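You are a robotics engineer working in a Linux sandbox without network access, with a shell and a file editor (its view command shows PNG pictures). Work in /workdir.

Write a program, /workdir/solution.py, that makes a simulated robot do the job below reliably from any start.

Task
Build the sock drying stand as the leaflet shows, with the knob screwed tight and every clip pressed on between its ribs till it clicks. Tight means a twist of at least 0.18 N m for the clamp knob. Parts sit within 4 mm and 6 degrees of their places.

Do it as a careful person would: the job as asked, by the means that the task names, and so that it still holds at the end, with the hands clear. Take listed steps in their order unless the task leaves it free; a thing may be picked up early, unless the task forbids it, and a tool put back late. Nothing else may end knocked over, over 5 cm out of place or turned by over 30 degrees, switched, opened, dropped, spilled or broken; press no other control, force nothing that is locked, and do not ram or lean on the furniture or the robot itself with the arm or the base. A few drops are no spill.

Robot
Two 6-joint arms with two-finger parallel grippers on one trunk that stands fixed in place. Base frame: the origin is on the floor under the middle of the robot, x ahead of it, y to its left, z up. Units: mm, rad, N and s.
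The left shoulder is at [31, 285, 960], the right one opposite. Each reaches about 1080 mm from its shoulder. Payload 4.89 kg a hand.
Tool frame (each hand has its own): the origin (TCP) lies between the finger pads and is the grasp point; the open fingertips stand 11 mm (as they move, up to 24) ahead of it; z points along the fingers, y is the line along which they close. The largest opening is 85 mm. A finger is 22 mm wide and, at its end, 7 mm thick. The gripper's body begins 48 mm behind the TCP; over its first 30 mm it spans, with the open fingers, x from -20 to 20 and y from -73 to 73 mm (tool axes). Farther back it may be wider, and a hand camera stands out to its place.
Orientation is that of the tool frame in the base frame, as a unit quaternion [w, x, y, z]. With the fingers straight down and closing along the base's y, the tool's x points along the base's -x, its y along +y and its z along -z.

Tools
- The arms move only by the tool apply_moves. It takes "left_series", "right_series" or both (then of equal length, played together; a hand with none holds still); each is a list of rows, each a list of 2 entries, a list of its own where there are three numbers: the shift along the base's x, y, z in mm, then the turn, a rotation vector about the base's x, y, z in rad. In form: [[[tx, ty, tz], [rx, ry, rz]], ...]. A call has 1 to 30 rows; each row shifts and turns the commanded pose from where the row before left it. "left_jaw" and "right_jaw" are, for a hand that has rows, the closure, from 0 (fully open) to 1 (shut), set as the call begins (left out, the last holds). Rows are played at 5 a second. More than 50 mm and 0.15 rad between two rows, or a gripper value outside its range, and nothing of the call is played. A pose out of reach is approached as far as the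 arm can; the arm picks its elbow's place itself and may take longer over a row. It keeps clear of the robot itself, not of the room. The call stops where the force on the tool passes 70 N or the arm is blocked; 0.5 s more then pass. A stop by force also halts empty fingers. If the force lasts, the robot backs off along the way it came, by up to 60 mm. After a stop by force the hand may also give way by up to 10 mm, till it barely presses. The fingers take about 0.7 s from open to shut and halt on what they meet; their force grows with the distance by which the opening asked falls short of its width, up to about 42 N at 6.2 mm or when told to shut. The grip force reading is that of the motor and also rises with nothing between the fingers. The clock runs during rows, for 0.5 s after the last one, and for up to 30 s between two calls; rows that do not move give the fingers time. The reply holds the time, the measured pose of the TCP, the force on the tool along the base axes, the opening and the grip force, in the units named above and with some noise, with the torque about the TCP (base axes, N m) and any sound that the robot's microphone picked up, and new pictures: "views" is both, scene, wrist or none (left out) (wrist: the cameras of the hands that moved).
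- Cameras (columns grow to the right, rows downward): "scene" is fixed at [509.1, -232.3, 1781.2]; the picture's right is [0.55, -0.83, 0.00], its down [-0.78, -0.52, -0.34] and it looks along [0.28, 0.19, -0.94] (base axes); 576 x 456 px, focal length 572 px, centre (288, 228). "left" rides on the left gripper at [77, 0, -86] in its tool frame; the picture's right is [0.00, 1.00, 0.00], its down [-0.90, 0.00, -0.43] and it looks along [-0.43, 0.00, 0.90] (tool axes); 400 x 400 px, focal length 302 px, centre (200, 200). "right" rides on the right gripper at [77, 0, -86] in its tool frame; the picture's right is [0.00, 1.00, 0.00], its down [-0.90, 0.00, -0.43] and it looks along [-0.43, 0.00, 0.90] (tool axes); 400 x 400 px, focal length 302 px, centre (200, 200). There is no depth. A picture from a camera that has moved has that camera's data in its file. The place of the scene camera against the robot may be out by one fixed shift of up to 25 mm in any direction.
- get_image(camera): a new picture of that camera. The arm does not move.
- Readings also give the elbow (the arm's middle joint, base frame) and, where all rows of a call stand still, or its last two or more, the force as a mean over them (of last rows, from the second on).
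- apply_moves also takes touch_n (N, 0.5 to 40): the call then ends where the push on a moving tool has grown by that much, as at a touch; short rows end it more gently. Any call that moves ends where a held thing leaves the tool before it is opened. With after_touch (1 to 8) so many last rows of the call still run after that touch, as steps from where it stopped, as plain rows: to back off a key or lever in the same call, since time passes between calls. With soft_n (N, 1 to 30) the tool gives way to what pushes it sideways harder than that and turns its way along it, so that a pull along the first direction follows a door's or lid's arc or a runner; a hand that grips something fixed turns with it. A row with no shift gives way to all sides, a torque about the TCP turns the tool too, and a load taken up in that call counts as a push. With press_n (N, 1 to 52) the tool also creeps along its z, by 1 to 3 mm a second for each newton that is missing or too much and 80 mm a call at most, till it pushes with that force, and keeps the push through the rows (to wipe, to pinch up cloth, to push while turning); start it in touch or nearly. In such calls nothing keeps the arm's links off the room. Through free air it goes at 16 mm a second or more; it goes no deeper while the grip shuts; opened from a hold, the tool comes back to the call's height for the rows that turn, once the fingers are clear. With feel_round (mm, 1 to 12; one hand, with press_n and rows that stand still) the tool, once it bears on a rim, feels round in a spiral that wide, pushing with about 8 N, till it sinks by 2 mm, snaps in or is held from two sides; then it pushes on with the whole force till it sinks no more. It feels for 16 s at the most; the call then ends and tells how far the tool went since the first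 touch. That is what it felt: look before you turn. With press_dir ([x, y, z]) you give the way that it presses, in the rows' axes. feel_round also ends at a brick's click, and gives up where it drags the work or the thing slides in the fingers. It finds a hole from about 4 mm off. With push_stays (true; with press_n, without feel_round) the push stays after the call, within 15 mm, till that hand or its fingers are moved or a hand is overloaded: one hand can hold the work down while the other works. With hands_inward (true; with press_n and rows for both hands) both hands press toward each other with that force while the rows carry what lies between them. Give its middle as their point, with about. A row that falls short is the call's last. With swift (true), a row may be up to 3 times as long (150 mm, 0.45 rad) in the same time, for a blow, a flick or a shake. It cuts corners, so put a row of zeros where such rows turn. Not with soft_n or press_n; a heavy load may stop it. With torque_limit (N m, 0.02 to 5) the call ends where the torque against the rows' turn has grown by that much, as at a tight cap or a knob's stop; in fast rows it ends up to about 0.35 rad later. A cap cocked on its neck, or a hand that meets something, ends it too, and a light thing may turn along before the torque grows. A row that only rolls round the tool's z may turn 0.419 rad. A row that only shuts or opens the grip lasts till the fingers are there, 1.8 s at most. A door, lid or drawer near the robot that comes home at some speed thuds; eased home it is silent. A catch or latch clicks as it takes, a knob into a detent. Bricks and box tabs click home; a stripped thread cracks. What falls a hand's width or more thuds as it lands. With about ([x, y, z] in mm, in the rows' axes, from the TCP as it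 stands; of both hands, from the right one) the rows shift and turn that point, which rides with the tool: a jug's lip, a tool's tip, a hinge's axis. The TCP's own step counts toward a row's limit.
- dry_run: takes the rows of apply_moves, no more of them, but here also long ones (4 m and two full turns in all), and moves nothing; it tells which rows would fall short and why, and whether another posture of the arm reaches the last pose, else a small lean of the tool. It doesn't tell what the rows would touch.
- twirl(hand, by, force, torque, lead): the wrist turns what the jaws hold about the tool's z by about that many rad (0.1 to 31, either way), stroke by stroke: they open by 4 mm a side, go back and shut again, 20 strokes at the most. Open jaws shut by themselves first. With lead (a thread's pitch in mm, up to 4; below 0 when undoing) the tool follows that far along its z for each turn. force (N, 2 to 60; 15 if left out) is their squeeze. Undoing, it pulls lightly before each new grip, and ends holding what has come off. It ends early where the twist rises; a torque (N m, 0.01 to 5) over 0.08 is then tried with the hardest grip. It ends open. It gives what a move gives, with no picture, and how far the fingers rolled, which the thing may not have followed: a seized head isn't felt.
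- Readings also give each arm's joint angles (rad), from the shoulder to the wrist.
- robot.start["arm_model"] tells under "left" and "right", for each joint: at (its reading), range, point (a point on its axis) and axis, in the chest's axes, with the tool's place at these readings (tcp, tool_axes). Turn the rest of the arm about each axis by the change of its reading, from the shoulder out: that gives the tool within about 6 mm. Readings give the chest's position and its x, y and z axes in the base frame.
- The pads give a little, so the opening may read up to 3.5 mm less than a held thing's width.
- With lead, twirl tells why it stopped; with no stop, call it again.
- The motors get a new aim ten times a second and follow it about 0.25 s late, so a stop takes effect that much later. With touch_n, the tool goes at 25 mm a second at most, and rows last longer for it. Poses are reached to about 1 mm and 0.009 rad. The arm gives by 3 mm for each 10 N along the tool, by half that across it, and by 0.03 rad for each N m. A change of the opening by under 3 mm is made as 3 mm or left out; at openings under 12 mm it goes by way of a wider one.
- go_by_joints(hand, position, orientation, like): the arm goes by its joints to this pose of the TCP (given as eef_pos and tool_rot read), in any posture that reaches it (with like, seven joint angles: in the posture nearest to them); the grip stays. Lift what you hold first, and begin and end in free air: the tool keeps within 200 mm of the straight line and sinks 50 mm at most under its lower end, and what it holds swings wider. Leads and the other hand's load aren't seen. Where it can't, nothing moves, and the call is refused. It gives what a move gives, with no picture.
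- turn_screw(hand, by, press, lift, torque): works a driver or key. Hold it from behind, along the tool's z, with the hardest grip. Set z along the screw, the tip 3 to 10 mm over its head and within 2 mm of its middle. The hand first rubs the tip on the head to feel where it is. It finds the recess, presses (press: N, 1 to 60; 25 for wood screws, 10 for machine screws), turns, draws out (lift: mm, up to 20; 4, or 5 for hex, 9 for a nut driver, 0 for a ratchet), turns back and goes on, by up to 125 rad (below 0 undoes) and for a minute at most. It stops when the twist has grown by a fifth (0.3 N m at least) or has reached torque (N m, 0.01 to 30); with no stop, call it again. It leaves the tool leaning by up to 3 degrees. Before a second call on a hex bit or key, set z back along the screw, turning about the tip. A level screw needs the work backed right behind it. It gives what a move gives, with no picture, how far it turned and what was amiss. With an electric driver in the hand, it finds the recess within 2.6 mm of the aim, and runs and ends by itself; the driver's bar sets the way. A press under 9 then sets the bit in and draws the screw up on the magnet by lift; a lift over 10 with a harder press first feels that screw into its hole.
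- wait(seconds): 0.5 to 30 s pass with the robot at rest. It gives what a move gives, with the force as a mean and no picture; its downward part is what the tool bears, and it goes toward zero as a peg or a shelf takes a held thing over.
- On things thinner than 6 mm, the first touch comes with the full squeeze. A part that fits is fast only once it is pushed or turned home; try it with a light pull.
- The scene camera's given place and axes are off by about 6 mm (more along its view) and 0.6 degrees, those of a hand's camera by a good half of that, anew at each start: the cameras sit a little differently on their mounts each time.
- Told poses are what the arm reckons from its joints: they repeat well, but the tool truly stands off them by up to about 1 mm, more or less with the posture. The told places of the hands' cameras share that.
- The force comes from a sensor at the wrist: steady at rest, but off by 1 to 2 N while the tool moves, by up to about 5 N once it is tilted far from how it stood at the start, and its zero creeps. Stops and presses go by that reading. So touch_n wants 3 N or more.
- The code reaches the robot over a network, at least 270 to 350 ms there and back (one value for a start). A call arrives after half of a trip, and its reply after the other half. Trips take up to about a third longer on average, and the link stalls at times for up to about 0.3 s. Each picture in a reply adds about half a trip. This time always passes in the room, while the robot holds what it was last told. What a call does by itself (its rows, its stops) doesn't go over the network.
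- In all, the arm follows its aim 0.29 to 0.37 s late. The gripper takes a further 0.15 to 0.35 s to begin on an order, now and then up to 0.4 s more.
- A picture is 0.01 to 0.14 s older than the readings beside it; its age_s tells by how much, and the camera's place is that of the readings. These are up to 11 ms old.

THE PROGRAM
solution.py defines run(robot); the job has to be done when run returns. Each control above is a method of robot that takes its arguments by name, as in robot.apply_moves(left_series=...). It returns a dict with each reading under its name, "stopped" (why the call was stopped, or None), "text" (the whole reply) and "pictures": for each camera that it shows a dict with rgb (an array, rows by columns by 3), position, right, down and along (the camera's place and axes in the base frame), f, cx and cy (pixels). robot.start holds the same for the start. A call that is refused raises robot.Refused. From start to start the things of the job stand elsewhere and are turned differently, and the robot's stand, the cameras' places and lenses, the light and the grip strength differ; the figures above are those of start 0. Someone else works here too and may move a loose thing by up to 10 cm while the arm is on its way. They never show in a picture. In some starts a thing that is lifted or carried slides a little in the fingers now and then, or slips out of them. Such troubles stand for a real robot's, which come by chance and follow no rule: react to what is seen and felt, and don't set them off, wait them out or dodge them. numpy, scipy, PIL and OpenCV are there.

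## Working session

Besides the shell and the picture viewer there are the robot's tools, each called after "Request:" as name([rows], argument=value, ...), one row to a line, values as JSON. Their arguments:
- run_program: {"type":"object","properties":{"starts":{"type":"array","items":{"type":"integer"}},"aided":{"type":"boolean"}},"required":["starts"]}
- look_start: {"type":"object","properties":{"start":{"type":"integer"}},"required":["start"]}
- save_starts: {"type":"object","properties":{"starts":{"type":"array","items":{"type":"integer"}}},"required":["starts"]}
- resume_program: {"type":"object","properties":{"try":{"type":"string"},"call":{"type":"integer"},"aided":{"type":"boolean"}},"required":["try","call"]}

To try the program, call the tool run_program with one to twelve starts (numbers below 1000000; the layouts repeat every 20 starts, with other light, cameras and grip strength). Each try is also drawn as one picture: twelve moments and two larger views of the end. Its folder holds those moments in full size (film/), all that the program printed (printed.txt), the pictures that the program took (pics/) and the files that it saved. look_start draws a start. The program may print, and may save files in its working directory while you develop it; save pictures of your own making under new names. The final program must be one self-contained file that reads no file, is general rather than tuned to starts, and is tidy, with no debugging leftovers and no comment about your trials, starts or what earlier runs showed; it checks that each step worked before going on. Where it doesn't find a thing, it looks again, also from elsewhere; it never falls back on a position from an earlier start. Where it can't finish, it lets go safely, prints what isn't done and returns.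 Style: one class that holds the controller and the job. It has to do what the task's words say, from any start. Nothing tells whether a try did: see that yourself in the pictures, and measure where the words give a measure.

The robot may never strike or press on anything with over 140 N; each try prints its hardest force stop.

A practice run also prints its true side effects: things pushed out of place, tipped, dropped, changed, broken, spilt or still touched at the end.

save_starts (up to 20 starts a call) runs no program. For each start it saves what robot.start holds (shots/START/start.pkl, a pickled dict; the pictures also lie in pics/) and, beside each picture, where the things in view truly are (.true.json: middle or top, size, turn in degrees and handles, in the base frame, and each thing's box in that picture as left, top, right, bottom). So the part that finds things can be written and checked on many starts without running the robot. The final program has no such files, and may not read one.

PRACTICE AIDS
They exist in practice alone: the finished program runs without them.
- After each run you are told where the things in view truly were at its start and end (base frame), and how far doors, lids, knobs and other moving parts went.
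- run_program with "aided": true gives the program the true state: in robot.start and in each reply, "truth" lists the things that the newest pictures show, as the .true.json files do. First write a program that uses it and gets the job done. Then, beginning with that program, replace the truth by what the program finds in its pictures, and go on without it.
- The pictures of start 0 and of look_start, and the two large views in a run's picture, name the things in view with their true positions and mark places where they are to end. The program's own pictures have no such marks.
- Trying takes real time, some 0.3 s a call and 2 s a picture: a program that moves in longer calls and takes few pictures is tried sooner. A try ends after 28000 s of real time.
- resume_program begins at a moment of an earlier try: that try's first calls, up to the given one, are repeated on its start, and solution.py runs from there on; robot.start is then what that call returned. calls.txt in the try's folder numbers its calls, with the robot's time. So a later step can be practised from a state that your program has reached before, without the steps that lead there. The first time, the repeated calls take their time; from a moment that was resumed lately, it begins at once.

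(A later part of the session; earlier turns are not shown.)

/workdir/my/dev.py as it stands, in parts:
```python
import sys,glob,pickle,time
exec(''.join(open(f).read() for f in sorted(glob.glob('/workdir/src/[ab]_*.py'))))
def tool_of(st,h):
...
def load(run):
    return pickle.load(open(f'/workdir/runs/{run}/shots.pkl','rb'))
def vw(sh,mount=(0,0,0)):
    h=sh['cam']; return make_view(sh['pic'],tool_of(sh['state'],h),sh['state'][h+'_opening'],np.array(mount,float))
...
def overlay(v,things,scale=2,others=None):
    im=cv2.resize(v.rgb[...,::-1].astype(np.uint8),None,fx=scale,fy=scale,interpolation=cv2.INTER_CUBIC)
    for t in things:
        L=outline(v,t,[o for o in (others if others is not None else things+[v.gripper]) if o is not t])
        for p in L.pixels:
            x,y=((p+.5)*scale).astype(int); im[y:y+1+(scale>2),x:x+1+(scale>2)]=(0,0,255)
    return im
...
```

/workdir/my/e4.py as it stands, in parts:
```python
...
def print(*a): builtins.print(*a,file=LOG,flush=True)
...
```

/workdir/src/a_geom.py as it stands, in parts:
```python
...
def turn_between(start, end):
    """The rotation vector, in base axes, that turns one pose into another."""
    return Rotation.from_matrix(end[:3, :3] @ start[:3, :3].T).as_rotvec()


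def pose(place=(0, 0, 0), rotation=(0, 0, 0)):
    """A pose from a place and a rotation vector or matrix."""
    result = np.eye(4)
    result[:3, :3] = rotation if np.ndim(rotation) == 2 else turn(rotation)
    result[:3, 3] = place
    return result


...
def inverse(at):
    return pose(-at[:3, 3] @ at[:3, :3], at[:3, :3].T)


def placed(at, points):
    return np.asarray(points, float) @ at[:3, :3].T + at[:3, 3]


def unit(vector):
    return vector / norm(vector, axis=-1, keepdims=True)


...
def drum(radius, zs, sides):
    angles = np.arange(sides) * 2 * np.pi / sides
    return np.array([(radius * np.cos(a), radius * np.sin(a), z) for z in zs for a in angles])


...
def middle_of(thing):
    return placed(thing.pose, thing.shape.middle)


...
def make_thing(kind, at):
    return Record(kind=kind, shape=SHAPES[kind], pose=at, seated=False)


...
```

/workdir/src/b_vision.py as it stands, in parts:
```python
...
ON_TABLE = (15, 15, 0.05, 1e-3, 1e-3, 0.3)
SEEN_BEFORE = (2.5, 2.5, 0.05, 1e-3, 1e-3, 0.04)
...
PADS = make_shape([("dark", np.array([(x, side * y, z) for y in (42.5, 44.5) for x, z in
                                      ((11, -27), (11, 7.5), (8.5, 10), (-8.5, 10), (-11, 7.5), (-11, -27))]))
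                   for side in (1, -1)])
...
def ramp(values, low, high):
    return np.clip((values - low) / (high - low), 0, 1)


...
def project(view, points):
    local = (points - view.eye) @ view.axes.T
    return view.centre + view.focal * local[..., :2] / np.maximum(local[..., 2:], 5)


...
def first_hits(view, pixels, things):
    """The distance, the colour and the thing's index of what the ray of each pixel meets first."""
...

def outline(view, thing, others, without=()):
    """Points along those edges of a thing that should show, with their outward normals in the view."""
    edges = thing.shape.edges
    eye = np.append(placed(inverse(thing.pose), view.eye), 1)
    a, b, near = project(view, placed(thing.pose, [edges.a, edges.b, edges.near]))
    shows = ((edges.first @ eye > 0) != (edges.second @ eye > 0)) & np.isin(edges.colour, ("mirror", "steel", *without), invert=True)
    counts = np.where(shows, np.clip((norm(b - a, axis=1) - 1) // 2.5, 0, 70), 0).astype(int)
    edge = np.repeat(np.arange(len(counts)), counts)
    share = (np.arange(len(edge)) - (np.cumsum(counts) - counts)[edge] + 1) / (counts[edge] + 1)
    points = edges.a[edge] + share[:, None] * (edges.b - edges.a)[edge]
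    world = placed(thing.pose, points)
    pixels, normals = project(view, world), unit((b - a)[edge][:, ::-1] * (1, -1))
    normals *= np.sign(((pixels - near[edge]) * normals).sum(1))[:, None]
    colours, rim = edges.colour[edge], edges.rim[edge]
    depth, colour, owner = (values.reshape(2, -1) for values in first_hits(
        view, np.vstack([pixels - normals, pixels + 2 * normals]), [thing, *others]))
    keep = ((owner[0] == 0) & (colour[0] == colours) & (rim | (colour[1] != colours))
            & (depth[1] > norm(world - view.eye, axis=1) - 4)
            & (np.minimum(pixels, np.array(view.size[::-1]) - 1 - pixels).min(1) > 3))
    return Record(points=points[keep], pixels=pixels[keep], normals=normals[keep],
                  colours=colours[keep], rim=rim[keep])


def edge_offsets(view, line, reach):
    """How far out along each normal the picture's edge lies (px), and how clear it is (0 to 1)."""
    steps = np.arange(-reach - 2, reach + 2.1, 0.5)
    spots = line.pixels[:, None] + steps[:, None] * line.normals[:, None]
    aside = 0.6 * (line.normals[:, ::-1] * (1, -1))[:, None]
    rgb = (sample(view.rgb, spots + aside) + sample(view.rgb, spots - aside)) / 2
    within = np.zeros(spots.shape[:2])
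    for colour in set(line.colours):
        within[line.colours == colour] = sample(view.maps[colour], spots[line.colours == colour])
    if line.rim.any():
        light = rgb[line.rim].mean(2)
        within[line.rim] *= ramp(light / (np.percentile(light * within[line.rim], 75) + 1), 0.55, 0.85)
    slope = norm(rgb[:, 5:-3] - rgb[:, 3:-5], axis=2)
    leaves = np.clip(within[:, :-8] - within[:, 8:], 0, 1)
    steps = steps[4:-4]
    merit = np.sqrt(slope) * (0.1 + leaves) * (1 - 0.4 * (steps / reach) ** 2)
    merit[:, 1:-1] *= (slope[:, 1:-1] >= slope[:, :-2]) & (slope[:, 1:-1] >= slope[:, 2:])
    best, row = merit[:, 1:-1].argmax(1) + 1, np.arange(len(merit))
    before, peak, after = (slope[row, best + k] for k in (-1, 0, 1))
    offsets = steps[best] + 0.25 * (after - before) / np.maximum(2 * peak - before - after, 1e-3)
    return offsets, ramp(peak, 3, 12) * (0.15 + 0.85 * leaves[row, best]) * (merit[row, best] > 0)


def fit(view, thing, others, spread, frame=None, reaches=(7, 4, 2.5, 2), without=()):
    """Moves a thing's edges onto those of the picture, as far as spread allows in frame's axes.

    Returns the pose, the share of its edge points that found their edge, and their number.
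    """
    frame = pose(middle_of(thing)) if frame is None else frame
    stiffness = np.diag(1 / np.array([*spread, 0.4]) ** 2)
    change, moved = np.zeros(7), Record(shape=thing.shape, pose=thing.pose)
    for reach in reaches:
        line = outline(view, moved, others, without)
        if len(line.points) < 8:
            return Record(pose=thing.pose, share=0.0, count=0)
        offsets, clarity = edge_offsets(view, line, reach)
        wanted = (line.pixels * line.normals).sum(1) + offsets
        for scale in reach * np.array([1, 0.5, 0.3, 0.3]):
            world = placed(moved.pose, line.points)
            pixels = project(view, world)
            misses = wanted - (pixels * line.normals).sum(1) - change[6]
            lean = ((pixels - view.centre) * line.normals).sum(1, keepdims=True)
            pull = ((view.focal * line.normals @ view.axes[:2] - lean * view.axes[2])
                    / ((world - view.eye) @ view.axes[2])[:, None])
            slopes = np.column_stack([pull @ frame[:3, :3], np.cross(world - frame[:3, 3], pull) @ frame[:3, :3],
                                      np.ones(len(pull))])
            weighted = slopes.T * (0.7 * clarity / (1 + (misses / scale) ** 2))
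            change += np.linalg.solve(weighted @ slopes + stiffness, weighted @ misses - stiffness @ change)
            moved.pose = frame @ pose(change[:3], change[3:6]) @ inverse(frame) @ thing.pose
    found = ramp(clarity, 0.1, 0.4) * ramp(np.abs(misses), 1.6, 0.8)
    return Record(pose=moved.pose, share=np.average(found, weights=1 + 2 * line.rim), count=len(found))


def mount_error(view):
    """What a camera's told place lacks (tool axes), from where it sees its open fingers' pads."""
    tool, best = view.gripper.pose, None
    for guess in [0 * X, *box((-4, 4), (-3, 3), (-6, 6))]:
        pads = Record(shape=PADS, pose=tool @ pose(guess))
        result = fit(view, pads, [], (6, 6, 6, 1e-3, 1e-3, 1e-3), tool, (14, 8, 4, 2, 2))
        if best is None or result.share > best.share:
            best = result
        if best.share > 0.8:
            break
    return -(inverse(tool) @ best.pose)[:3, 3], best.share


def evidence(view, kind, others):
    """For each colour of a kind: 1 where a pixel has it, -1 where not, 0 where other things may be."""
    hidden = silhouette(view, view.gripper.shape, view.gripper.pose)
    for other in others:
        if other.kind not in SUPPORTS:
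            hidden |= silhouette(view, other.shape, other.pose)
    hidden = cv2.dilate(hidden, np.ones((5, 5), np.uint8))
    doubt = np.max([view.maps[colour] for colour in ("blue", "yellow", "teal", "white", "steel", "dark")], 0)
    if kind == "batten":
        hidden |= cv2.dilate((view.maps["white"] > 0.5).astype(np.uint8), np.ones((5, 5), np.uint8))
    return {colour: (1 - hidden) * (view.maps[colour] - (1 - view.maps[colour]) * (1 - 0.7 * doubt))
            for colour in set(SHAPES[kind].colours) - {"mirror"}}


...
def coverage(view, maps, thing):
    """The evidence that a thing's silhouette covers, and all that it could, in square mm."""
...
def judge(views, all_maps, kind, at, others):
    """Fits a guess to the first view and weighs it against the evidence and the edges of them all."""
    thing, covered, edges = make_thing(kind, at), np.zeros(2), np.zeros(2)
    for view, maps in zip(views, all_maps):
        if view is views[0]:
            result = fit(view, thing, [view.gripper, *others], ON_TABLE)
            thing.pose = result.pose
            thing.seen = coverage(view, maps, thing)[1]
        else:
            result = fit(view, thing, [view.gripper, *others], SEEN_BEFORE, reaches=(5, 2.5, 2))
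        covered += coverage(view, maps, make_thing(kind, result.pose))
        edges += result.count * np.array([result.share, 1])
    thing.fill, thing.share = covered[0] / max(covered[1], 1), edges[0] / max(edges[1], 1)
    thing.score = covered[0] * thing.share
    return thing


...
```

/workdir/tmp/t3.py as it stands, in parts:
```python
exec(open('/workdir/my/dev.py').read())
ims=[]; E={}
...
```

View /workdir/tmp/a.png

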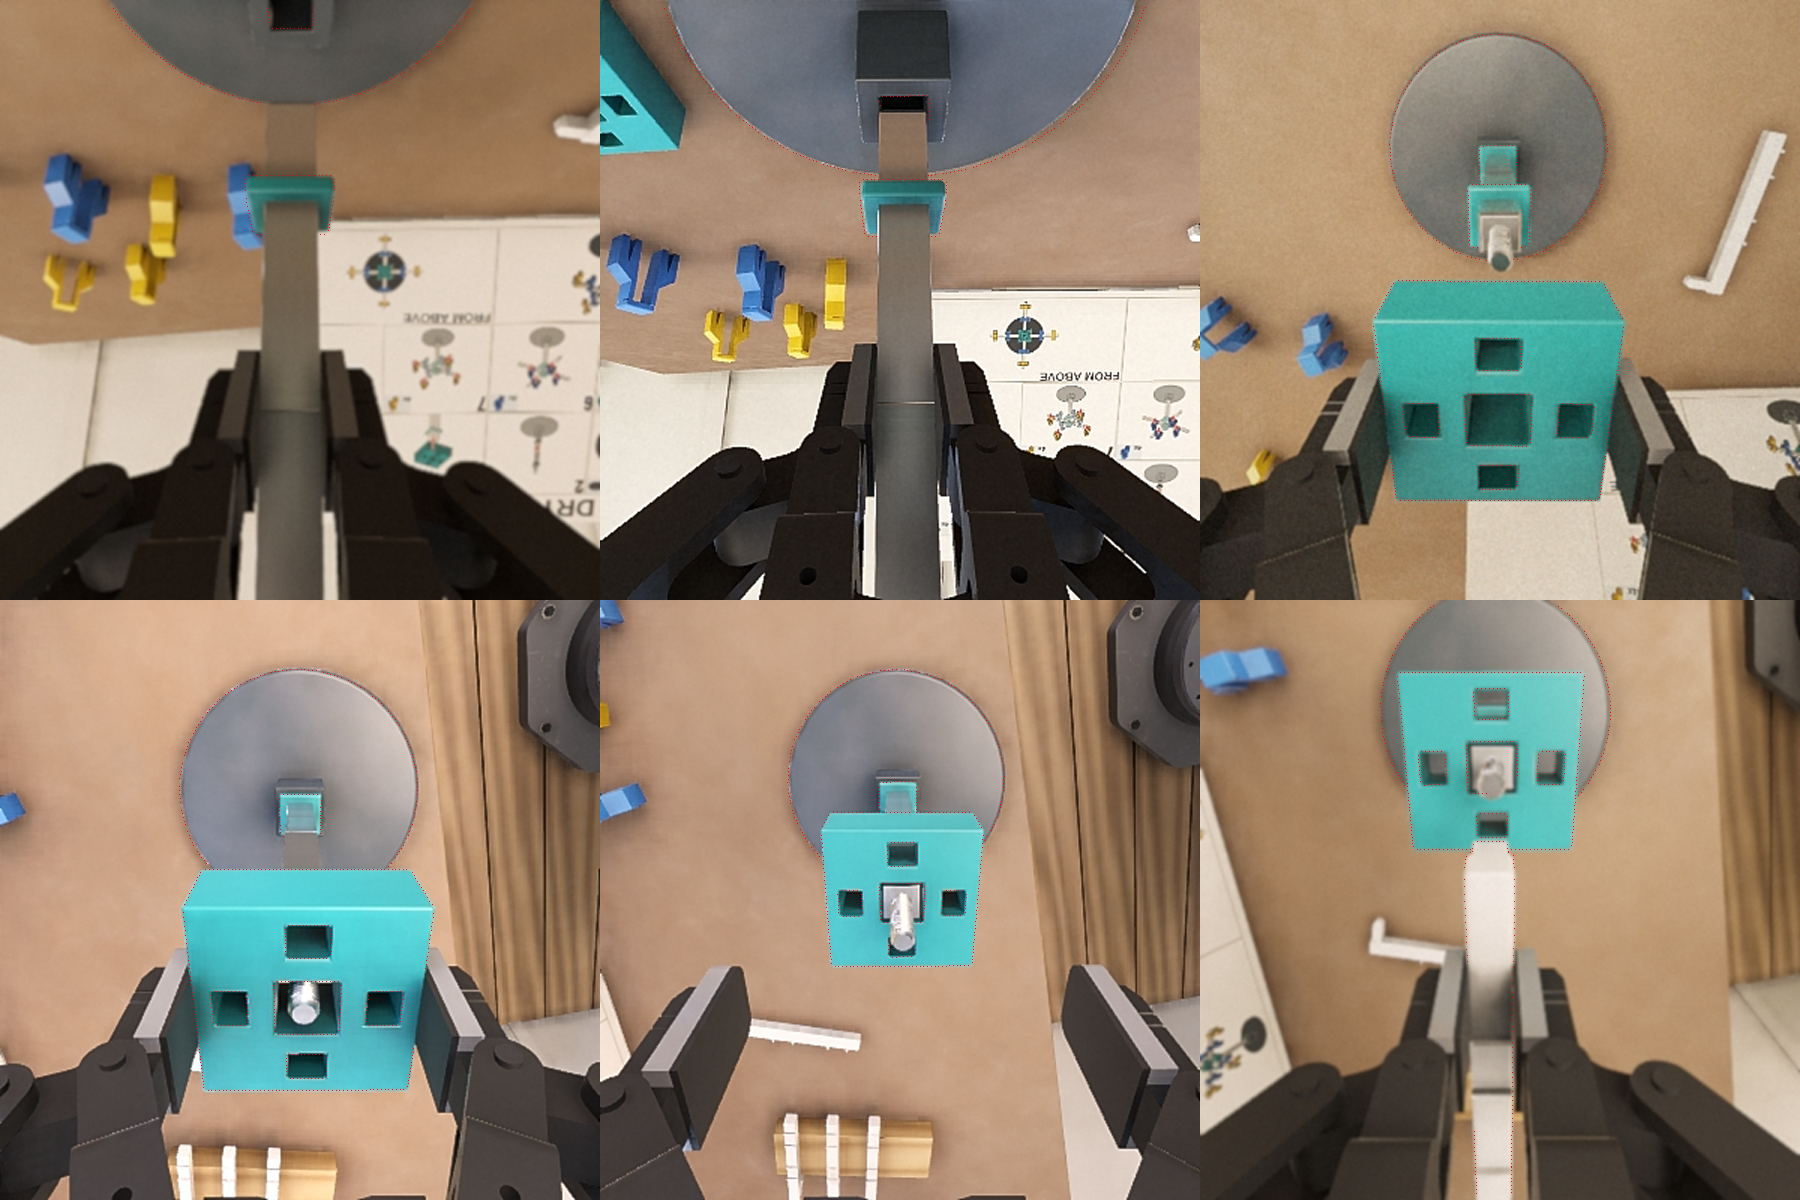

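View /workdir/tmp/b.png

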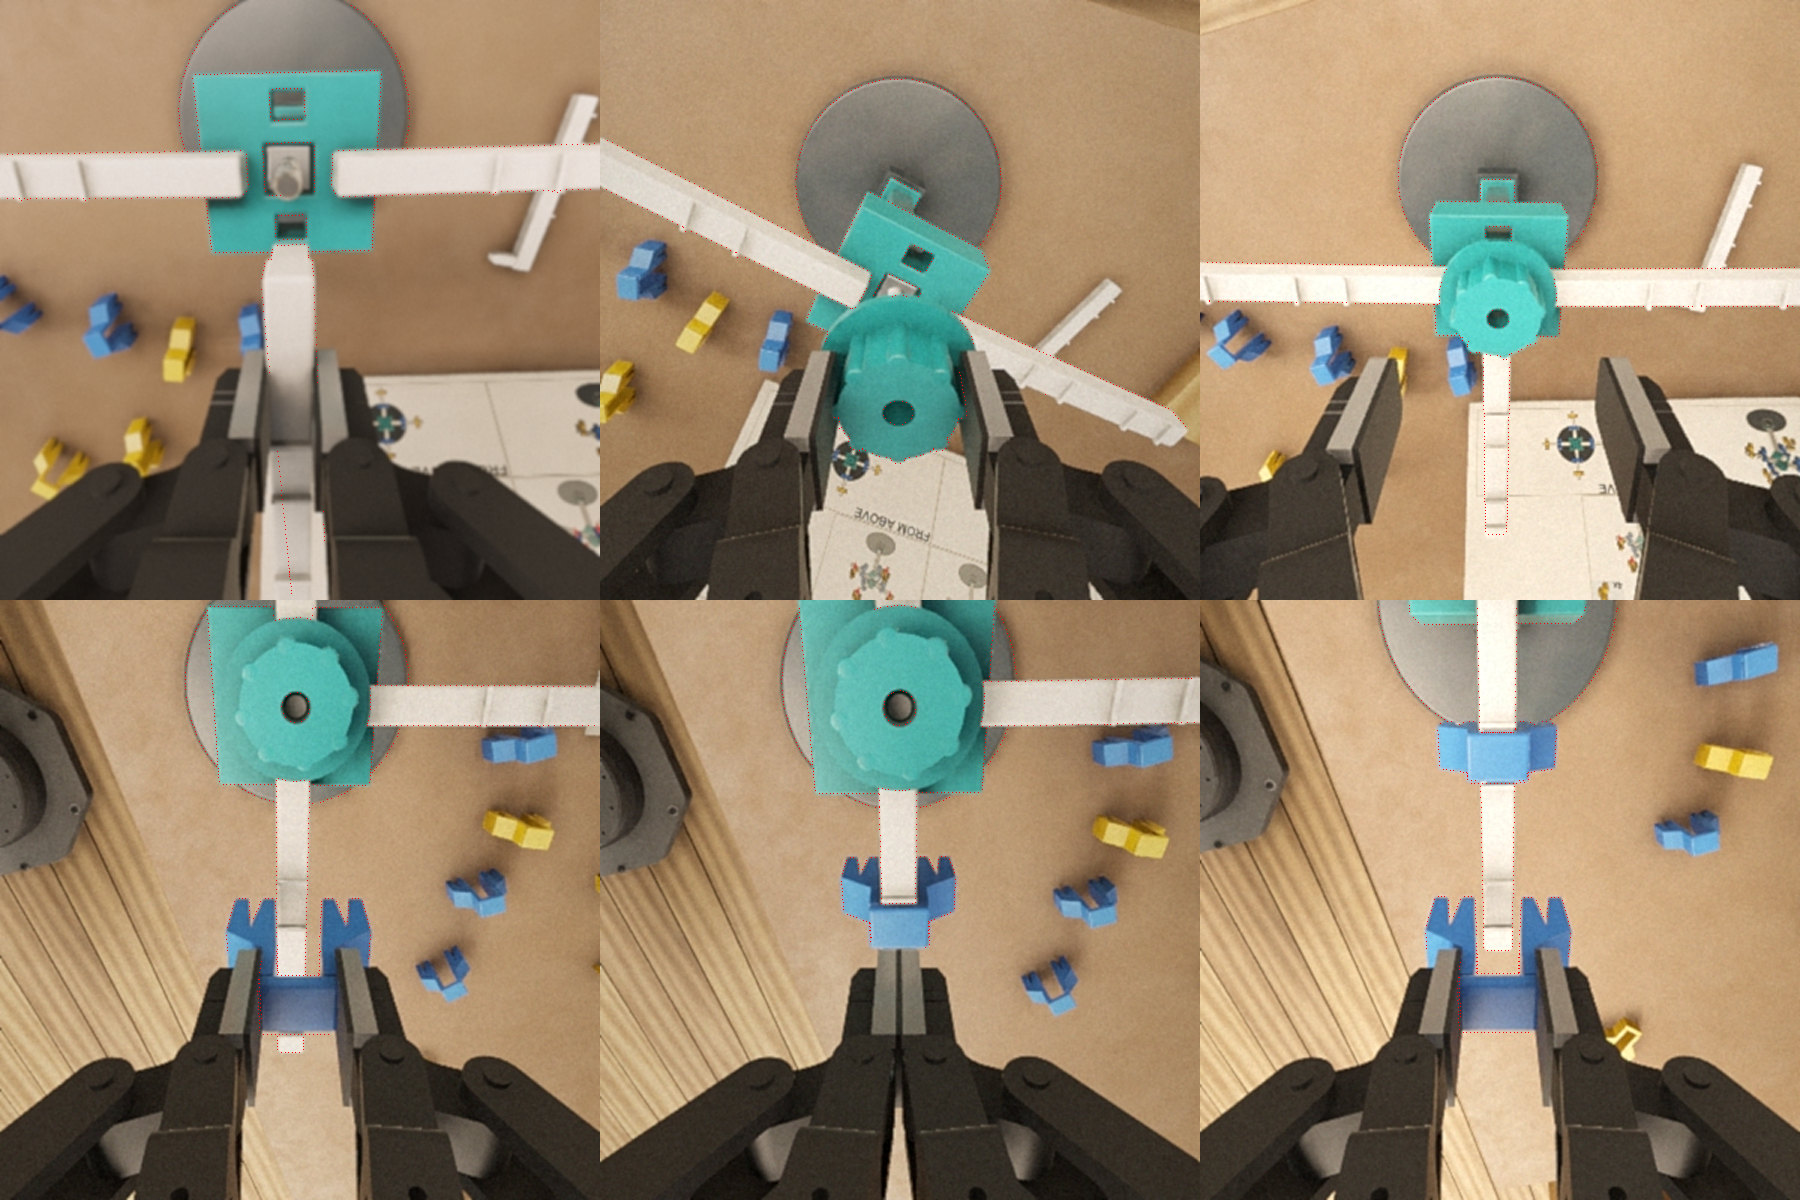

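```bash
cd /workdir; python3 - <<'EOF'
import pickle,json,glob,numpy as np
for s in (0,7):
    d=pickle.load(open(f'shots/{s}/start.pkl','rb'))
    print([k for k in d.keys()])
    for h in ('left','right'):
        m=d['arm_model'][h]; print(h,json.dumps(m)[:1500]); print(d[h+'_joint angles'],d[h+'_eef_pos'],d[h+'_elbow'])
print(d['text'][:1500])
for s in range(20):
    d=json.load(open(glob.glob(f'shots/{s}/pics/*scene*.true.json')[0])); T=d['things'] if isinstance(d,dict) else d
    print(s,'foot',[t['centre'][:2] for t in T if 'foot' in t['name']],'arms',[(int(np.hypot(t['centre'][0]-60,t['centre'][1]-420)),int(t['centre'][1]),int(t['yaw']),t['tilt']) for t in T if 'stand arm' in t['name']], 'farclips',[(int(np.hypot(t['centre'][0]-60,t['centre'][1]+420)),t['tilt']) for t in T if 'clip' in t['name'] and np.hypot(t['centre'][0]-60,t['centre'][1]+420)>900])
EOF
```

```text
['stopped', 'text', 'time_s', 'left_eef_pos', 'left_tool_rot', 'left_contact_force', 'left_wrist_torque', 'left_opening', 'left_grasp_force', 'left_joint angles', 'left_elbow', 'right_eef_pos', 'right_tool_rot', 'right_contact_force', 'right_wrist_torque', 'right_opening', 'right_grasp_force', 'right_joint angles', 'right_elbow', 'chest position', 'chest axes', 'pictures', 'arm_model']
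left {"at": [0.2152, 0.0932, 0.0, 1.79874, 1.89281, 1.5701, 0.2145], "range": [[-2.96706, 2.96706], [-1.65806, 1.95477], [0.0, 0.0], [0.03491, 2.86234], [-1.15192, 4.76475], [-2.96706, 2.96706], [-3.05433, 3.05433]], "point": [[60.0, 420.0, 0.0], [30.5, 285.2, 0.0], [30.5, 285.2, 0.0], [97.1, 404.7, 423.2], [460.5, 325.3, 299.4], [433.4, 201.2, 299.4], [531.2, 179.8, 199.5]], "axis": [[0.0, 0.0, -1.0], [0.2135, 0.9769, 0.0], [0.0, 0.0, 0.0], [0.2135, 0.9769, 0.0], [-0.2135, -0.9769, 0.0], [0.9769, -0.2135, 0.0009], [-0.0008, 0.0008, 1.0]], "slides": [false, false, false, false, false, false, false], "tcp": [531.3, 179.7, 57.5], "tool_axes": [[-1.0, 0.0007, -0.0008], [0.0007, 1.0, -0.0008], [0.0008, -0.0008, -1.0]]}
[0.215, 0.093, 0.0, 1.799, 1.894, 1.571, 0.215] [531.2, 179.6, 1017.3] [96.9, 405.2, 1382.9]
right {"at": [-0.06336, -0.0562, 0.0, 1.97187, 1.91585, 1.5708, -0.06318], "range": [[-2.96706, 2.96706], [-1.65806, 1.95477], [0.0, 0.0], [0.03491, 2.86234], [-1.15192, 4.76475], [-2.96706, 2.96706], [-3.05433, 3.05433]], "point": [[60.0, -420.0, 0.0], [68.7, -282.3, 0.0], [68.7, -282.3, 0.0], [36.6, -411.5, 424.3], [404.8, -434.8, 291.8], [412.8, -308.1, 291.8], [512.7, -314.4, 191.8]], "axis": [[0.0, 0.0, 1.0], [0.0632, 0.998, 0.0], [0.0, 0.0, 0.0], [0.0632, 0.998, 0.0], [-0.0632, -0.998, 0.0], [-0.998, 0.0632, -0.0001], [0.0001, -0.0001, -1.0]], "slides": [false, false, false, false, false, false, false], "tcp": [512.7, -314.4, 49.8], "tool_axes": [[-1.0, 0.0001, -0.0001], [0.0001, 1.0, -0.0001], [0.0001, -0.0001, -1.0]]}
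[-0.063, -0.056, 0.0, 1.972, 1.916, 1.571, -0.063] [512.7, -314.4, 1009.9] [37.1, -412.1, 1384.0]
['stopped', 'text', 'time_s', 'left_eef_pos', 'left_tool_rot', 'left_contact_force', 'left_wrist_torque', 'left_opening', 'left_grasp_force', 'left_joint angles', 'left_elbow', 'right_eef_pos', 'right_tool_rot', 'right_contact_force', 'right_wrist_torque', 'right_opening', 'right_grasp_force', 'right_joint angles', 'right_elbow', 'chest position', 'chest axes', 'pictures', 'arm_model']
left {"at": [0.05655, 0.11851, 0.0, 1.80764, 1.92632, 1.57045, 0.05725], "range": [[-2.96706, 2.96706], [-1.65806, 1.95477], [0.0, 0.0], [0.03491, 2.86234], [-1.15192, 4.76475], [-2.96706, 2.96706], [-3.05433, 3.05433]], "point": [[60.0, 420.0, 0.0], [52.2, 282.2, 0.0], [52.2, 282.2, 0.0], [109.8, 410.2, 422.0], [476.7, 389.4, 285.6], [469.5, 262.6, 285.6], [569.4, 256.9, 185.7]], "axis": [[0.0, 0.0, -1.0], [0.0565, 0.9984, 0.0], [0.0, 0.0, 0.0], [0.0565, 0.9984, 0.0], [-0.0565, -0.9984, 0.0], [0.9984, -0.0565, 0.0002], [-0.0002, 0.0003, 1.0]], "slides": [false, false, false, false, false, false, false], "tcp": [569.4, 256.9, 43.6], "tool_axes": [[-1.0, -0.0007, -0.0002], [-0.0007, 1.0, -0.0003], [0.0002, -0.0003, -1.0]]}
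[0.056, 0.119, 0.0, 1.808, 1.927, 1.571, 0.058] [569.2, 256.9, 1003.5] [110.0, 410.2, 1381.8]
right {"at": [-0.84125, -0.2351, 0.0, 2.18637, 1.95128, 1.57097, -0.8402], "range": [[-2.96706, 2.96706], [-1.65806, 1.95477], [0.0, 0.0], [0.03491, 2.86234], [-1.15192, 4.76475], [-2.96706, 2.96706], [-3.05433, 3.05433]], "point": [[60.0, -420.0, 0.0], [162.9, -328.0, 0.0], [162.9, -328.0, 0.0], [-0.7, -341.6, 413.3], [241.8, -612.9, 267.7], [336.5, -528.2, 267.7], [403.1, -602.8, 167.7]], "axis": [[0.0, 0.0, 1.0], [0.7455, 0.6665, 0.0], [0.0, 0.0, 0.0], [0.7455, 0.6665, 0.0], [-0.7455, -0.6665, 0.0], [-0.6665, 0.7455, 0.0001], [-0.0002, 0.0, -1.0]], "slides": [false, false, false, false, false, false, false], "tcp": [403.1, -602.8, 25.7], "tool_axes": [[-1.0, 0.0011, 0.0002], [0.0011, 1.0, 0.0], [-0.0002, 0.0, -1.0]]}
[-0.841, -0.236, 0.0, 2.187, 1.951, 1.571, -0.84] [403.2, -602.7, 985.9] [-1.1, -341.9, 1373.0]
time_s: 0.0
left_eef_pos: [569.2, 256.9, 1003.5]
left_tool_rot: [0.0, 0.0, 1.0, 0.0]
left_contact_force: [0.0, 0.0, 0.0]
left_wrist_torque: [0.0, 0.0, 0.0]
left_opening: 85.2
left_grasp_force: 0.0
left_joint angles: [0.056, 0.119, 0.0, 1.808, 1.927, 1.571, 0.058]
left_elbow: [110.0, 410.2, 1381.8]
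right_eef_pos: [403.2, -602.7, 985.9]
right_tool_rot: [0.0, 0.001, 1.0, 0.0]
right_contact_force: [0.0, 0.0, 0.0]
right_wrist_torque: [0.0, 0.0, 0.0]
right_opening: 85.2
right_grasp_force: 0.0
right_joint angles: [-0.841, -0.236, 0.0, 2.187, 1.951, 1.571, -0.84]
right_elbow: [-1.1, -341.9, 1373.0]
chest position: [0.1, 0.1, 960.2]
chest axes: [[1.0, 0.0, 0.0], [0.0, 1.0, 0.0], [0.0, 0.0, 1.0]]
0 foot [[884.0, -57.0]] arms [(745, 325, -94, 0), (788, 145, 54, 90), (1040, 207, 80, 90), (940, 355, 81, 9)] farclips [(914, 0), (918, 0)]
1 foot [[818.0, -15.0]] arms [(1034, 392, -113, 90), (790, 317, -94, 0), (712, 200, -91, 90), (841, 221, 13, 90)] farclips [(902, 0), (907, 0), (914, 0)]
2 foot [[707.0, 79.0]] arms [(842, 378, -85, 0), (719, 423, -62, 90), (745, 287, 16, 90), (888, 176, -179, 90)] farclips [(955, 0)]
3 foot [[851.0, 27.0]] arms [(767, 431, -92, 0), (812, 430, -92, 0), (920, 301, -88, 90), (789, 276, 89, 90)] farclips [(932, 90), (973, 0)]
4 foot [[849.0, 9.0]] arms [(593, 408, -95, 90), (759, 421, -92, 0), (851, 196, 163, 90), (1045, 346, -100, 90)] farclips [(921, 0), (907, 90), (939, 90)]
5 foot [[820.0, -38.0]] arms [(592, 255, 91, 90), (811, 329, -102, 0), (761, 172, -64, 90), (938, 164, -174, 90)] farclips [(954, 0)]
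6 foot [[742.0, 38.0]] arms [(593, 335, -96, 90), (868, 277, -93, 90), (795, 390, -77, 0), (839, 400, -77, 0)] farclips [(912, 0), (909, 90), (981, 0)]
7 foot [[876.0, 112.0]] arms [(734, 293, 38, 90), (756, 434, -102, 0), (988, 247, 75, 90), (844, 415, -102, 0)] farclips [(936, 0), (942, 0)]
8 foot [[906.0, -99.0]] arms [(874, 47, 164, 90), (964, 227, -60, 90), (818, 257, -110, 0), (779, 420, -60, 90)] farclips [(921, 0), (984, 0)]
9 foot [[902.0, 94.0]] arms [(658, 362, -19, 90), (671, 580, 10, 90), (835, 317, 63, 90), (882, 352, 73, 90)] farclips [(950, 0), (963, 90), (926, 0)]
10 foot [[727.0, 19.0]] arms [(629, 212, 116, 90), (914, 120, 45, 90), (831, 243, -168, 90), (861, 429, -83, 0)] farclips [(959, 90), (951, 90)]
11 foot [[740.0, -69.0]] arms [(727, 125, 85, 90), (840, 112, -40, 90), (962, 189, 81, 90), (931, 352, 179, 90)] farclips [(925, 90)]
12 foot [[740.0, -21.0]] arms [(850, 176, 32, 90), (935, 454, -90, 90), (566, 350, -76, 90), (725, 335, -63, 90)] farclips [(910, 0), (973, 0), (934, 90)]
13 foot [[821.0, 80.0]] arms [(706, 494, -81, 90), (764, 325, -90, 0), (809, 325, -90, 0), (961, 336, 89, 90)] farclips [(981, 0), (917, 90)]
14 foot [[753.0, -15.0]] arms [(770, 205, -33, 90), (818, 415, -92, 0), (921, 240, -137, 90), (1047, 283, 177, 90)] farclips [(945, 90), (918, 0), (1015, 0)]
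15 foot [[857.0, -79.0]] arms [(823, 167, -76, 90), (792, 324, -84, 0), (836, 328, -84, 0), (938, 158, 69, 90)] farclips [(905, 0)]
16 foot [[768.0, -37.0]] arms [(714, 372, -111, 0), (605, 471, -111, 90), (927, 345, -104, 90), (901, 161, 120, 90)] farclips [(921, 0), (920, 0), (934, 90)]
17 foot [[884.0, 171.0]] arms [(719, 481, -52, 0), (769, 359, -163, 90), (796, 536, -52, 0), (836, 563, -52, 0)] farclips [(910, 0), (980, 0), (918, 90), (999, 0)]
18 foot [[764.0, 12.0]] arms [(831, 189, 156, 90), (766, 379, -106, 0), (809, 366, -106, 0), (854, 354, -106, 0)] farclips [(935, 0), (907, 0), (981, 0), (965, 0)]
19 foot [[777.0, 97.0]] arms [(748, 514, 171, 90), (804, 266, -8, 90), (834, 378, -90, 0), (879, 378, -90, 0)] farclips [(929, 0), (945, 0), (1002, 0)]
```

```bash
cd /workdir; ls runs/007_start38 runs/007_start38/pics | head -30; head -30 runs/007_start38/calls.txt | cut -c1-200; grep -n "snap\|stopped\|touch" runs/007_start38/log.txt | cut -c1-420 | head -20; grep -n "stopped" runs/007_start78/log.txt | cut -c1-300 | head; cat runs/007_start38/printed.txt | head
```

```text
runs/007_start38:
calls.txt
film
film.png
log.txt
pics
printed.txt
shots.pkl
solution.py

runs/007_start38/pics:
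000_left.json
000_left.png
000_right.json
000_right.png
000_scene.json
000_scene.png
008_left.json
008_left.png
017_right.json
017_right.png
023_right.json
023_right.png
040_left.json
040_left.png
057_left.json
057_left.png
072_left.json
072_left.png
082_right.json
1 3.0 s apply_moves
2 4.5 s apply_moves
3 6.3 s apply_moves
4 8.0 s apply_moves
5 11.9 s apply_moves
6 12.3 s get_image
7 13.8 s apply_moves
8 16.9 s apply_moves
9 18.6 s apply_moves
10 19.9 s apply_moves
11 23.6 s apply_moves
12 25.7 s apply_moves
13 26.1 s get_image
14 27.8 s apply_moves
15 30.1 s apply_moves
16 32.2 s apply_moves
17 34.0 s apply_moves
18 34.3 s get_image
19 35.6 s apply_moves
20 37.0 s apply_moves
21 39.7 s apply_moves
22 41.5 s apply_moves
23 42.8 s apply_moves
24 46.0 s apply_moves
25 47.9 s apply_moves
26 49.4 s apply_moves
27 51.2 s apply_moves
28 52.5 s apply_moves
29 56.2 s apply_moves
30 59.1 s apply_moves
2:stopped stopped in row 10 (left hand): the force on the tool changed by as much as was asked; the commanded pose now lies on the row's line, as far along as the tool got
3:pole touch t 16.9 p [751.1, 15.0, 857.2] F [0.6, -0.7, 1.8] T [0.09, 0.08, 0.07] op 16.0 g 25.1  ["stopped in row 10 (left hand): the force on the tool changed by as much as was asked; the commanded pose now lies on the row's line, as far along as the tool got"]
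7:stopped stopped in row 8 (right hand): the force on the tool changed by as much as was asked; the commanded pose now lies on the row's line, as far along as the tool got
8:hub touch t 39.7 p [763.8, 11.7, 958.5] F [0.2, 0.1, 0.6] T [-0.02, 0.03, 0.01] op 58.0 g 24.3  ["stopped in row 8 (right hand): the force on the tool changed by as much as was asked; the commanded pose now lies on the row's line, as far along as the tool got"]
11:stopped stopped in row 7 (left hand): the force on the tool changed by as much as was asked; the commanded pose now lies on the row's line, as far along as the tool got
12:arm touch t 63.5 p [776.1, 60.8, 980.5] F [-0.3, 0.5, 1.0] T [-0.05, -0.03, 0.01] op 12.0 g 24.7  ["stopped in row 7 (left hand): the force on the tool changed by as much as was asked; the commanded pose now lies on the row's line, as far along as the tool got"]
15:stopped stopped in row 7 (left hand): the force on the tool changed by as much as was asked; the commanded pose now lies on the row's line, as far along as the tool got
16:arm touch t 88.2 p [751.7, -34.4, 979.8] F [-0.6, 0.1, 1.1] T [-0.01, -0.08, 0.0] op 12.0 g 24.9  ["stopped in row 7 (left hand): the force on the tool changed by as much as was asked; the commanded pose now lies on the row's line, as far along as the tool got"]
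19:stopped stopped in row 7 (left hand): the force on the tool changed by as much as was asked; the commanded pose now lies on the row's line, as far along as the tool got
20:arm touch t 109.0 p [812.4, -0.7, 978.9] F [0.0, -0.1, 1.3] T [0.03, 0.02, 0.01] op 12.0 g 24.7  ["stopped in row 7 (left hand): the force on the tool changed by as much as was asked; the commanded pose now lies on the row's line, as far along as the tool got"]
24:stopped stopped in row 6 (right hand): the force on the tool changed by as much as was asked; the commanded pose now lies on the row's line, as far along as the tool got
25:knob touch t 131.0 p [767.1, 12.4, 1005.4] F [0.3, 0.2, 1.3] T [0.02, 0.07, 0.01] op 36.0 g 24.9  ["stopped in row 6 (right hand): the force on the tool changed by as much as was asked; the commanded pose now lies on the row's line, as far along as the tool got"]
27:  truth knob touch [('stand foot', [764.0, 12.0, 762.0], -104.0, 0), ('square pole', [765.0, 12.0, 868.0], 166.0, 1), ('arm hub', [767.0, 12.0, 942.0], -14.0, 2), ('stand arm', [787.0, 92.0, 950.0], 76.0, 4), ('stand arm', [747.0, -67.0, 951.0], -104.0, 3), ('stand arm', [846.0, -8.0, 947.0], -14.0, 5), ('clamp knob', [767.0, 12.0, 986.0], 104.0, 1)]
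28:feel t 149.1 p [766.5, 9.4, 1004.9] F [0.5, 1.4, 6.0] T [0.27, 0.04, 0.01] op 36.0 g 25.3  ['the right tool went since the first touch: [-0.4, -2.8, -0.5]']
37:twirl t 328.3 p [763.6, 12.5, 1001.3] F [-0.2, 0.0, 0.2] T [-0.01, -0.03, 0.0] op 53.2 g 0.0  ['fingers rolled: 4.102', 'strokes: 4', 'stopped: the twist at the wrist rose to the torque asked for']
43:stopped stopped in row 13 (right hand): the force on the tool changed by as much as was asked; the commanded pose now lies on the row's line, as far along as the tool got
44:clip touch t 353.9 p [746.3, -58.0, 982.9] F [0.0, -0.2, 1.5] T [-0.03, 0.0, 0.02] op 21.1 g 24.5  ["stopped in row 13 (right hand): the force on the tool changed by as much as was asked; the commanded pose now lies on the row's line, as far along as the tool got"]
46:  truth clip touch [('stand foot', [764.0, 12.0, 762.0], -104.0, 0), ('square pole', [764.0, 12.0, 868.0], 166.0, 0), ('arm hub', [764.0, 12.0, 942.0], -14.0, 0), ('stand arm', [784.0, 91.0, 953.0], 77.0, 0), ('stand arm', [744.0, -68.0, 952.0], -104.0, 1), ('stand arm', [844.0, -8.0, 952.0], -14.0, 0), ('clamp knob', [765.0, 11.0, 979.0], 86.0, 0), ('blue sock clip', [747.0, -58.0, 947.0], -104.0, 0)]
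47:press t 355.9 p [746.4, -58.8, 981.1] F [-1.0, -1.6, 10.1] T [0.15, 0.07, 0.04] op 21.1 g 24.5  ['heard: snap']
50:stopped stopped in row 4 (right hand): the force on the tool changed by as much as was asked; the commanded pose now lies on the row's line, as far along as the tool got
2:stopped stopped in row 4 (left hand): the held thing left the tool; the commanded pose is now the measured one
```

```bash
cd /workdir; python3 - <<'EOF'
p='src/b_vision.py'; s=open(p).read()
a=s.index('def outline('); b=s.index('def edge_offsets(')
s=s[:a]+'''def outline(view, thing, others):
    """Points along those edges of a thing that should show, with their outward normals in the view."""
    edges = thing.shape.edges
    eye = np.append(placed(inverse(thing.pose), view.eye), 1)
    a, b, near = project(view, placed(thing.pose, [edges.a, edges.b, edges.near]))
    shows = ((edges.first @ eye > 0) != (edges.second @ eye > 0)) & ~np.isin(edges.colour, ("mirror", "steel"))
    if thing.shape is SHAPES["pole"] and thing.pose[2, 0] > -0.9:
        shows &= edges.colour != "white"    # the polished pole looks white only where it faces up
    counts = np.where(shows, np.clip((norm(b - a, axis=1) - 1) // 2.5, 0, 70), 0).astype(int)
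    edge = np.repeat(np.arange(len(counts)), counts)
    share = (np.arange(len(edge)) - (np.cumsum(counts) - counts)[edge] + 1) / (counts[edge] + 1)
    points = placed(thing.pose, edges.a[edge] + share[:, None] * (edges.b - edges.a)[edge])
    pixels, normals = project(view, points), unit((b - a)[edge][:, ::-1] * (1, -1))
    normals *= np.sign(((pixels - near[edge]) * normals).sum(1))[:, None]
    colours, rim = edges.colour[edge], edges.rim[edge]
    depth, colour, owner = (values.reshape(2, -1) for values in first_hits(
        view, np.vstack([pixels - normals, pixels + 2 * normals]), [thing, *others]))
    keep = ((owner[0] == 0) & (colour[0] == colours) & (rim | (colour[1] != colours))
            & (depth[1] > norm(points - view.eye, axis=1) - 4)
            & (np.minimum(pixels, np.array(view.size[::-1]) - 1 - pixels).min(1) > 3))
    return points[keep], pixels[keep], normals[keep], colours[keep], rim[keep]


def outlines(view, things, others):
    """The outlines of several things, which may hide one another, as one."""
    parts = [outline(view, thing, [other for other in things if other is not thing] + others) for thing in things]
    return Record(**dict(zip(("points", "pixels", "normals", "colours", "rim"), map(np.concatenate, zip(*parts)))))


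'''+s[b:]
a=s.index('def fit('); b=s.index('def mount_error(')
s=s[:a]+'''def fit(view, things, others, spread, frame=None, reaches=(7, 4, 2.5, 2), start=np.eye(4)):
    """Moves things as one body onto the picture's edges, as far as spread allows in frame's axes.

    Gives that motion, the number of edge points, the share of them that found their edge,
    and the least such share among those that face one way.
    """
    frame = pose(middle_of(things[0])) if frame is None else frame
    stiffness = np.diag(1 / np.array([*spread, 0.4]) ** 2)
    change, motion = np.append(start[:3, 3], [*turn_between(np.eye(4), start), 0]), frame @ start @ inverse(frame)
    for reach in reaches:
        line = outlines(view, [Record(shape=thing.shape, pose=motion @ thing.pose) for thing in things], others)
        if len(line.points) < 8:
            return Record(motion=np.eye(4), count=0, share=0.0, weakest=0.0)
        offsets, clarity = edge_offsets(view, line, reach)
        wanted, points = (line.pixels * line.normals).sum(1) + offsets, placed(inverse(motion), line.points)
        for scale in reach * np.array([1, 0.5, 0.3, 0.3]):
            world = placed(motion, points)
            pixels = project(view, world)
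            misses = wanted - (pixels * line.normals).sum(1) - change[6]
            lean = ((pixels - view.centre) * line.normals).sum(1, keepdims=True)
            pull = ((view.focal * line.normals @ view.axes[:2] - lean * view.axes[2])
                    / ((world - view.eye) @ view.axes[2])[:, None])
            slopes = np.column_stack([pull @ frame[:3, :3], np.cross(world - frame[:3, 3], pull) @ frame[:3, :3],
                                      np.ones(len(pull))])
            weighted = slopes.T * (0.7 * clarity / (1 + (misses / scale) ** 2))
            change += np.linalg.solve(weighted @ slopes + stiffness, weighted @ misses - stiffness @ change)
            motion = frame @ pose(change[:3], change[3:6]) @ inverse(frame)
    found, weights = ramp(clarity, 0.1, 0.4) * ramp(np.abs(misses), 1.6, 0.8), 1 + 2 * line.rim
    facing = (line.normals @ drum(1, (0,), 36)[:18, :2].T) ** 8
    return Record(motion=motion, count=len(found), share=np.average(found, weights=weights),
                  weakest=((found @ facing + 1) / (facing.sum(0) + 1)).min())


def best_fit(view, things, others, spread, frame, starts, reaches=(12, 7, 4, 2.5, 2)):
    """The best of the fits from where the things are thought to be and from further starts."""
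    best = fit(view, things, others, spread, frame, reaches)
    for start in starts:
        if best.share > 0.8 and best.weakest > 0.6:
            break
        result = fit(view, things, others, spread, frame, reaches, start)
        if result.share + result.weakest > best.share + best.weakest + 0.1 and result.count > best.count / 2:
            best = result
    return best


'''+s[b:]
a=s.index('def mount_error('); b=s.index('def evidence(')
s=s[:a]+'''def mount_error(view):
    """What a camera's told place lacks (tool axes), from where it sees its open fingers' pads."""
    tool = view.gripper.pose
    result = best_fit(view, [Record(shape=PADS, pose=tool)], [], (6, 6, 6, 1e-3, 1e-3, 1e-3), tool,
                      map(pose, box((-4, 4), (-3, 3), (-6, 6))), (14, 8, 4, 2, 2))
    return -(inverse(tool) @ result.motion @ tool)[:3, 3], result.share


'''+s[b:]
s=s.replace('''            result = fit(view, thing, [view.gripper, *others], ON_TABLE)
            thing.pose = result.pose
            thing.seen = coverage(view, maps, thing)[1]
        else:
            result = fit(view, thing, [view.gripper, *others], SEEN_BEFORE, reaches=(5, 2.5, 2))
        covered += coverage(view, maps, make_thing(kind, result.pose))
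''','''            result = fit(view, [thing], [view.gripper, *others], ON_TABLE)
            thing.pose = at = result.motion @ at
            thing.seen = coverage(view, maps, thing)[1]
        else:
            result = fit(view, [thing], [view.gripper, *others], SEEN_BEFORE, reaches=(5, 2.5, 2))
            at = result.motion @ thing.pose
        covered += coverage(view, maps, make_thing(kind, at))
''')
open(p,'w').write(s)
p='my/dev.py'; s=open(p).read()
s=s.replace("L=outline(v,t,[o for","L=outlines(v,[t],[o for").replace("src/[ab]_*.py","src/[a-d]_*.py")
open(p,'w').write(s)
EOF
python3 tmp/t3.py 20 21 23 26 37; python3 - <<'EOF'
exec(open('/workdir/my/dev.py').read())
for s in (20,21,22,23,24,25,26,27,29,32,34,37):
    S=load(f'008_start{s}')[:6]
    print(s,[(np.round(m,1).tolist(),round(sh,2)) for m,sh in (mount_error(vw(x)) for x in S[:4])])
EOF
```

```text
20 t 0.6 5.1 leaf [1070.  -92.] -8 1
21 t 0.5 5.3 leaf [1051.  -41.] 2
    arm [1094.0, 392.0, 746.0] e[10.  1.  0.] dy -3 tilt 90/90 fill 0.46 sh 0.63 1
23 t 0.3 4.9 leaf [1100.    2.] 13
    foot [851.0, 27.0, 762.0] e[-2. -2. -0.] dy 24 tilt 0/0 fill 0.96 sh 0.84 1
26 t 0.4 5.9 leaf [1037.    0.] 1
    foot [742.0, 38.0, 762.0] e[ 1.  3. -0.] dy -7 tilt 0/0 fill 0.97 sh 0.89 1
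37 t 0.4 6.0 leaf [1026.  116.] 3 1
foot [-0.42 -0.06 -0.    3.1   0.97  0.89] [3.180e+00 1.630e+00 0.000e+00 1.091e+01 1.000e-02 5.000e-02]
pole [-0.4   1.49 -0.    0.    0.95  0.98] [2.33 0.93 0.   0.   0.01 0.01]
hub [-0.19  0.61 -0.   -0.46  0.97  0.98] [2.34 0.43 0.   0.36 0.02 0.02]
arm [ 0.17  0.83 -0.02 -0.42  0.91  0.94] [3.33 1.31 0.09 0.64 0.11 0.09]
knob [-0.08  0.65 -0.    0.    0.99  0.97] [1.8  1.48 0.   0.   0.   0.01]
blue [ 0.48  0.26  0.37 -0.03  0.97  0.91] [2.26 1.03 0.22 0.48 0.02 0.05]
yellow [ 0.87 -0.1   0.4   0.13  0.96  0.87] [2.74 1.04 0.2  0.85 0.08 0.05]
20 [([0.8, -4.1, 1.5], np.float64(0.89)), ([1.6, -1.0, 0.9], np.float64(0.86)), ([0.7, -4.1, 1.1], np.float64(0.89)), ([1.8, -0.9, 0.6], np.float64(0.86))]
21 [([-1.6, 2.1, 2.2], np.float64(0.83)), ([2.1, 2.2, -5.9], np.float64(0.83)), ([-1.8, 2.0, 2.1], np.float64(0.83)), ([1.5, 2.0, -5.9], np.float64(0.85))]
22 [([-1.5, -0.6, -2.7], np.float64(0.88)), ([-0.3, -2.0, 3.6], np.float64(0.87)), ([-1.2, -0.5, -2.9], np.float64(0.88)), ([-0.0, -1.8, 3.4], np.float64(0.87))]
23 [([1.2, 0.4, 1.7], np.float64(0.88)), ([-1.4, -3.3, -1.6], np.float64(0.88)), ([1.2, 0.3, 1.6], np.float64(0.87)), ([-1.1, -3.4, -1.7], np.float64(0.89))]
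24 [([4.8, -1.3, 0.2], np.float64(0.87)), ([-0.9, 1.1, 5.6], np.float64(0.88)), ([4.8, -1.5, 0.0], np.float64(0.88)), ([-0.6, 1.2, 5.7], np.float64(0.86))]
25 [([-1.1, 3.9, -1.0], np.float64(0.88)), ([-1.6, 0.7, -5.3], np.float64(0.87)), ([-1.2, 3.8, -0.8], np.float64(0.88)), ([-1.4, 0.7, -5.2], np.float64(0.87))]
26 [([-3.8, -0.7, -0.2], np.float64(0.82)), ([1.5, -5.7, -1.9], np.float64(0.88)), ([-3.9, -0.6, -0.6], np.float64(0.83)), ([2.0, -6.0, -1.7], np.float64(0.85))]
27 [([-2.1, -3.5, -1.4], np.float64(0.88)), ([-1.1, 2.7, -1.6], np.float64(0.88)), ([-2.0, -3.5, -1.4], np.float64(0.88)), ([-1.1, 2.4, -1.5], np.float64(0.88))]
29 [([0.0, 0.6, -0.9], np.float64(0.88)), ([-1.7, -0.3, 1.2], np.float64(0.87)), ([0.3, 0.5, -0.7], np.float64(0.87)), ([-1.5, -0.1, 1.1], np.float64(0.87))]
32 [([-0.7, 0.6, 1.1], np.float64(0.88)), ([4.5, -1.1, -11.3], np.float64(0.87)), ([-0.7, 0.5, 0.9], np.float64(0.88)), ([4.7, -1.0, -11.3], np.float64(0.85))]
34 [([0.2, -0.9, -0.5], np.float64(0.86)), ([-1.2, -1.9, -10.3], np.float64(0.86)), ([0.3, -0.7, -0.3], np.float64(0.88)), ([-1.0, -1.7, -10.6], np.float64(0.85))]
37 [([0.6, 0.8, -4.7], np.float64(0.87)), ([0.2, -5.5, 0.4], np.float64(0.86)), ([0.6, 0.5, -4.9], np.float64(0.88)), ([0.3, -5.9, 0.7], np.float64(0.86))]
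```

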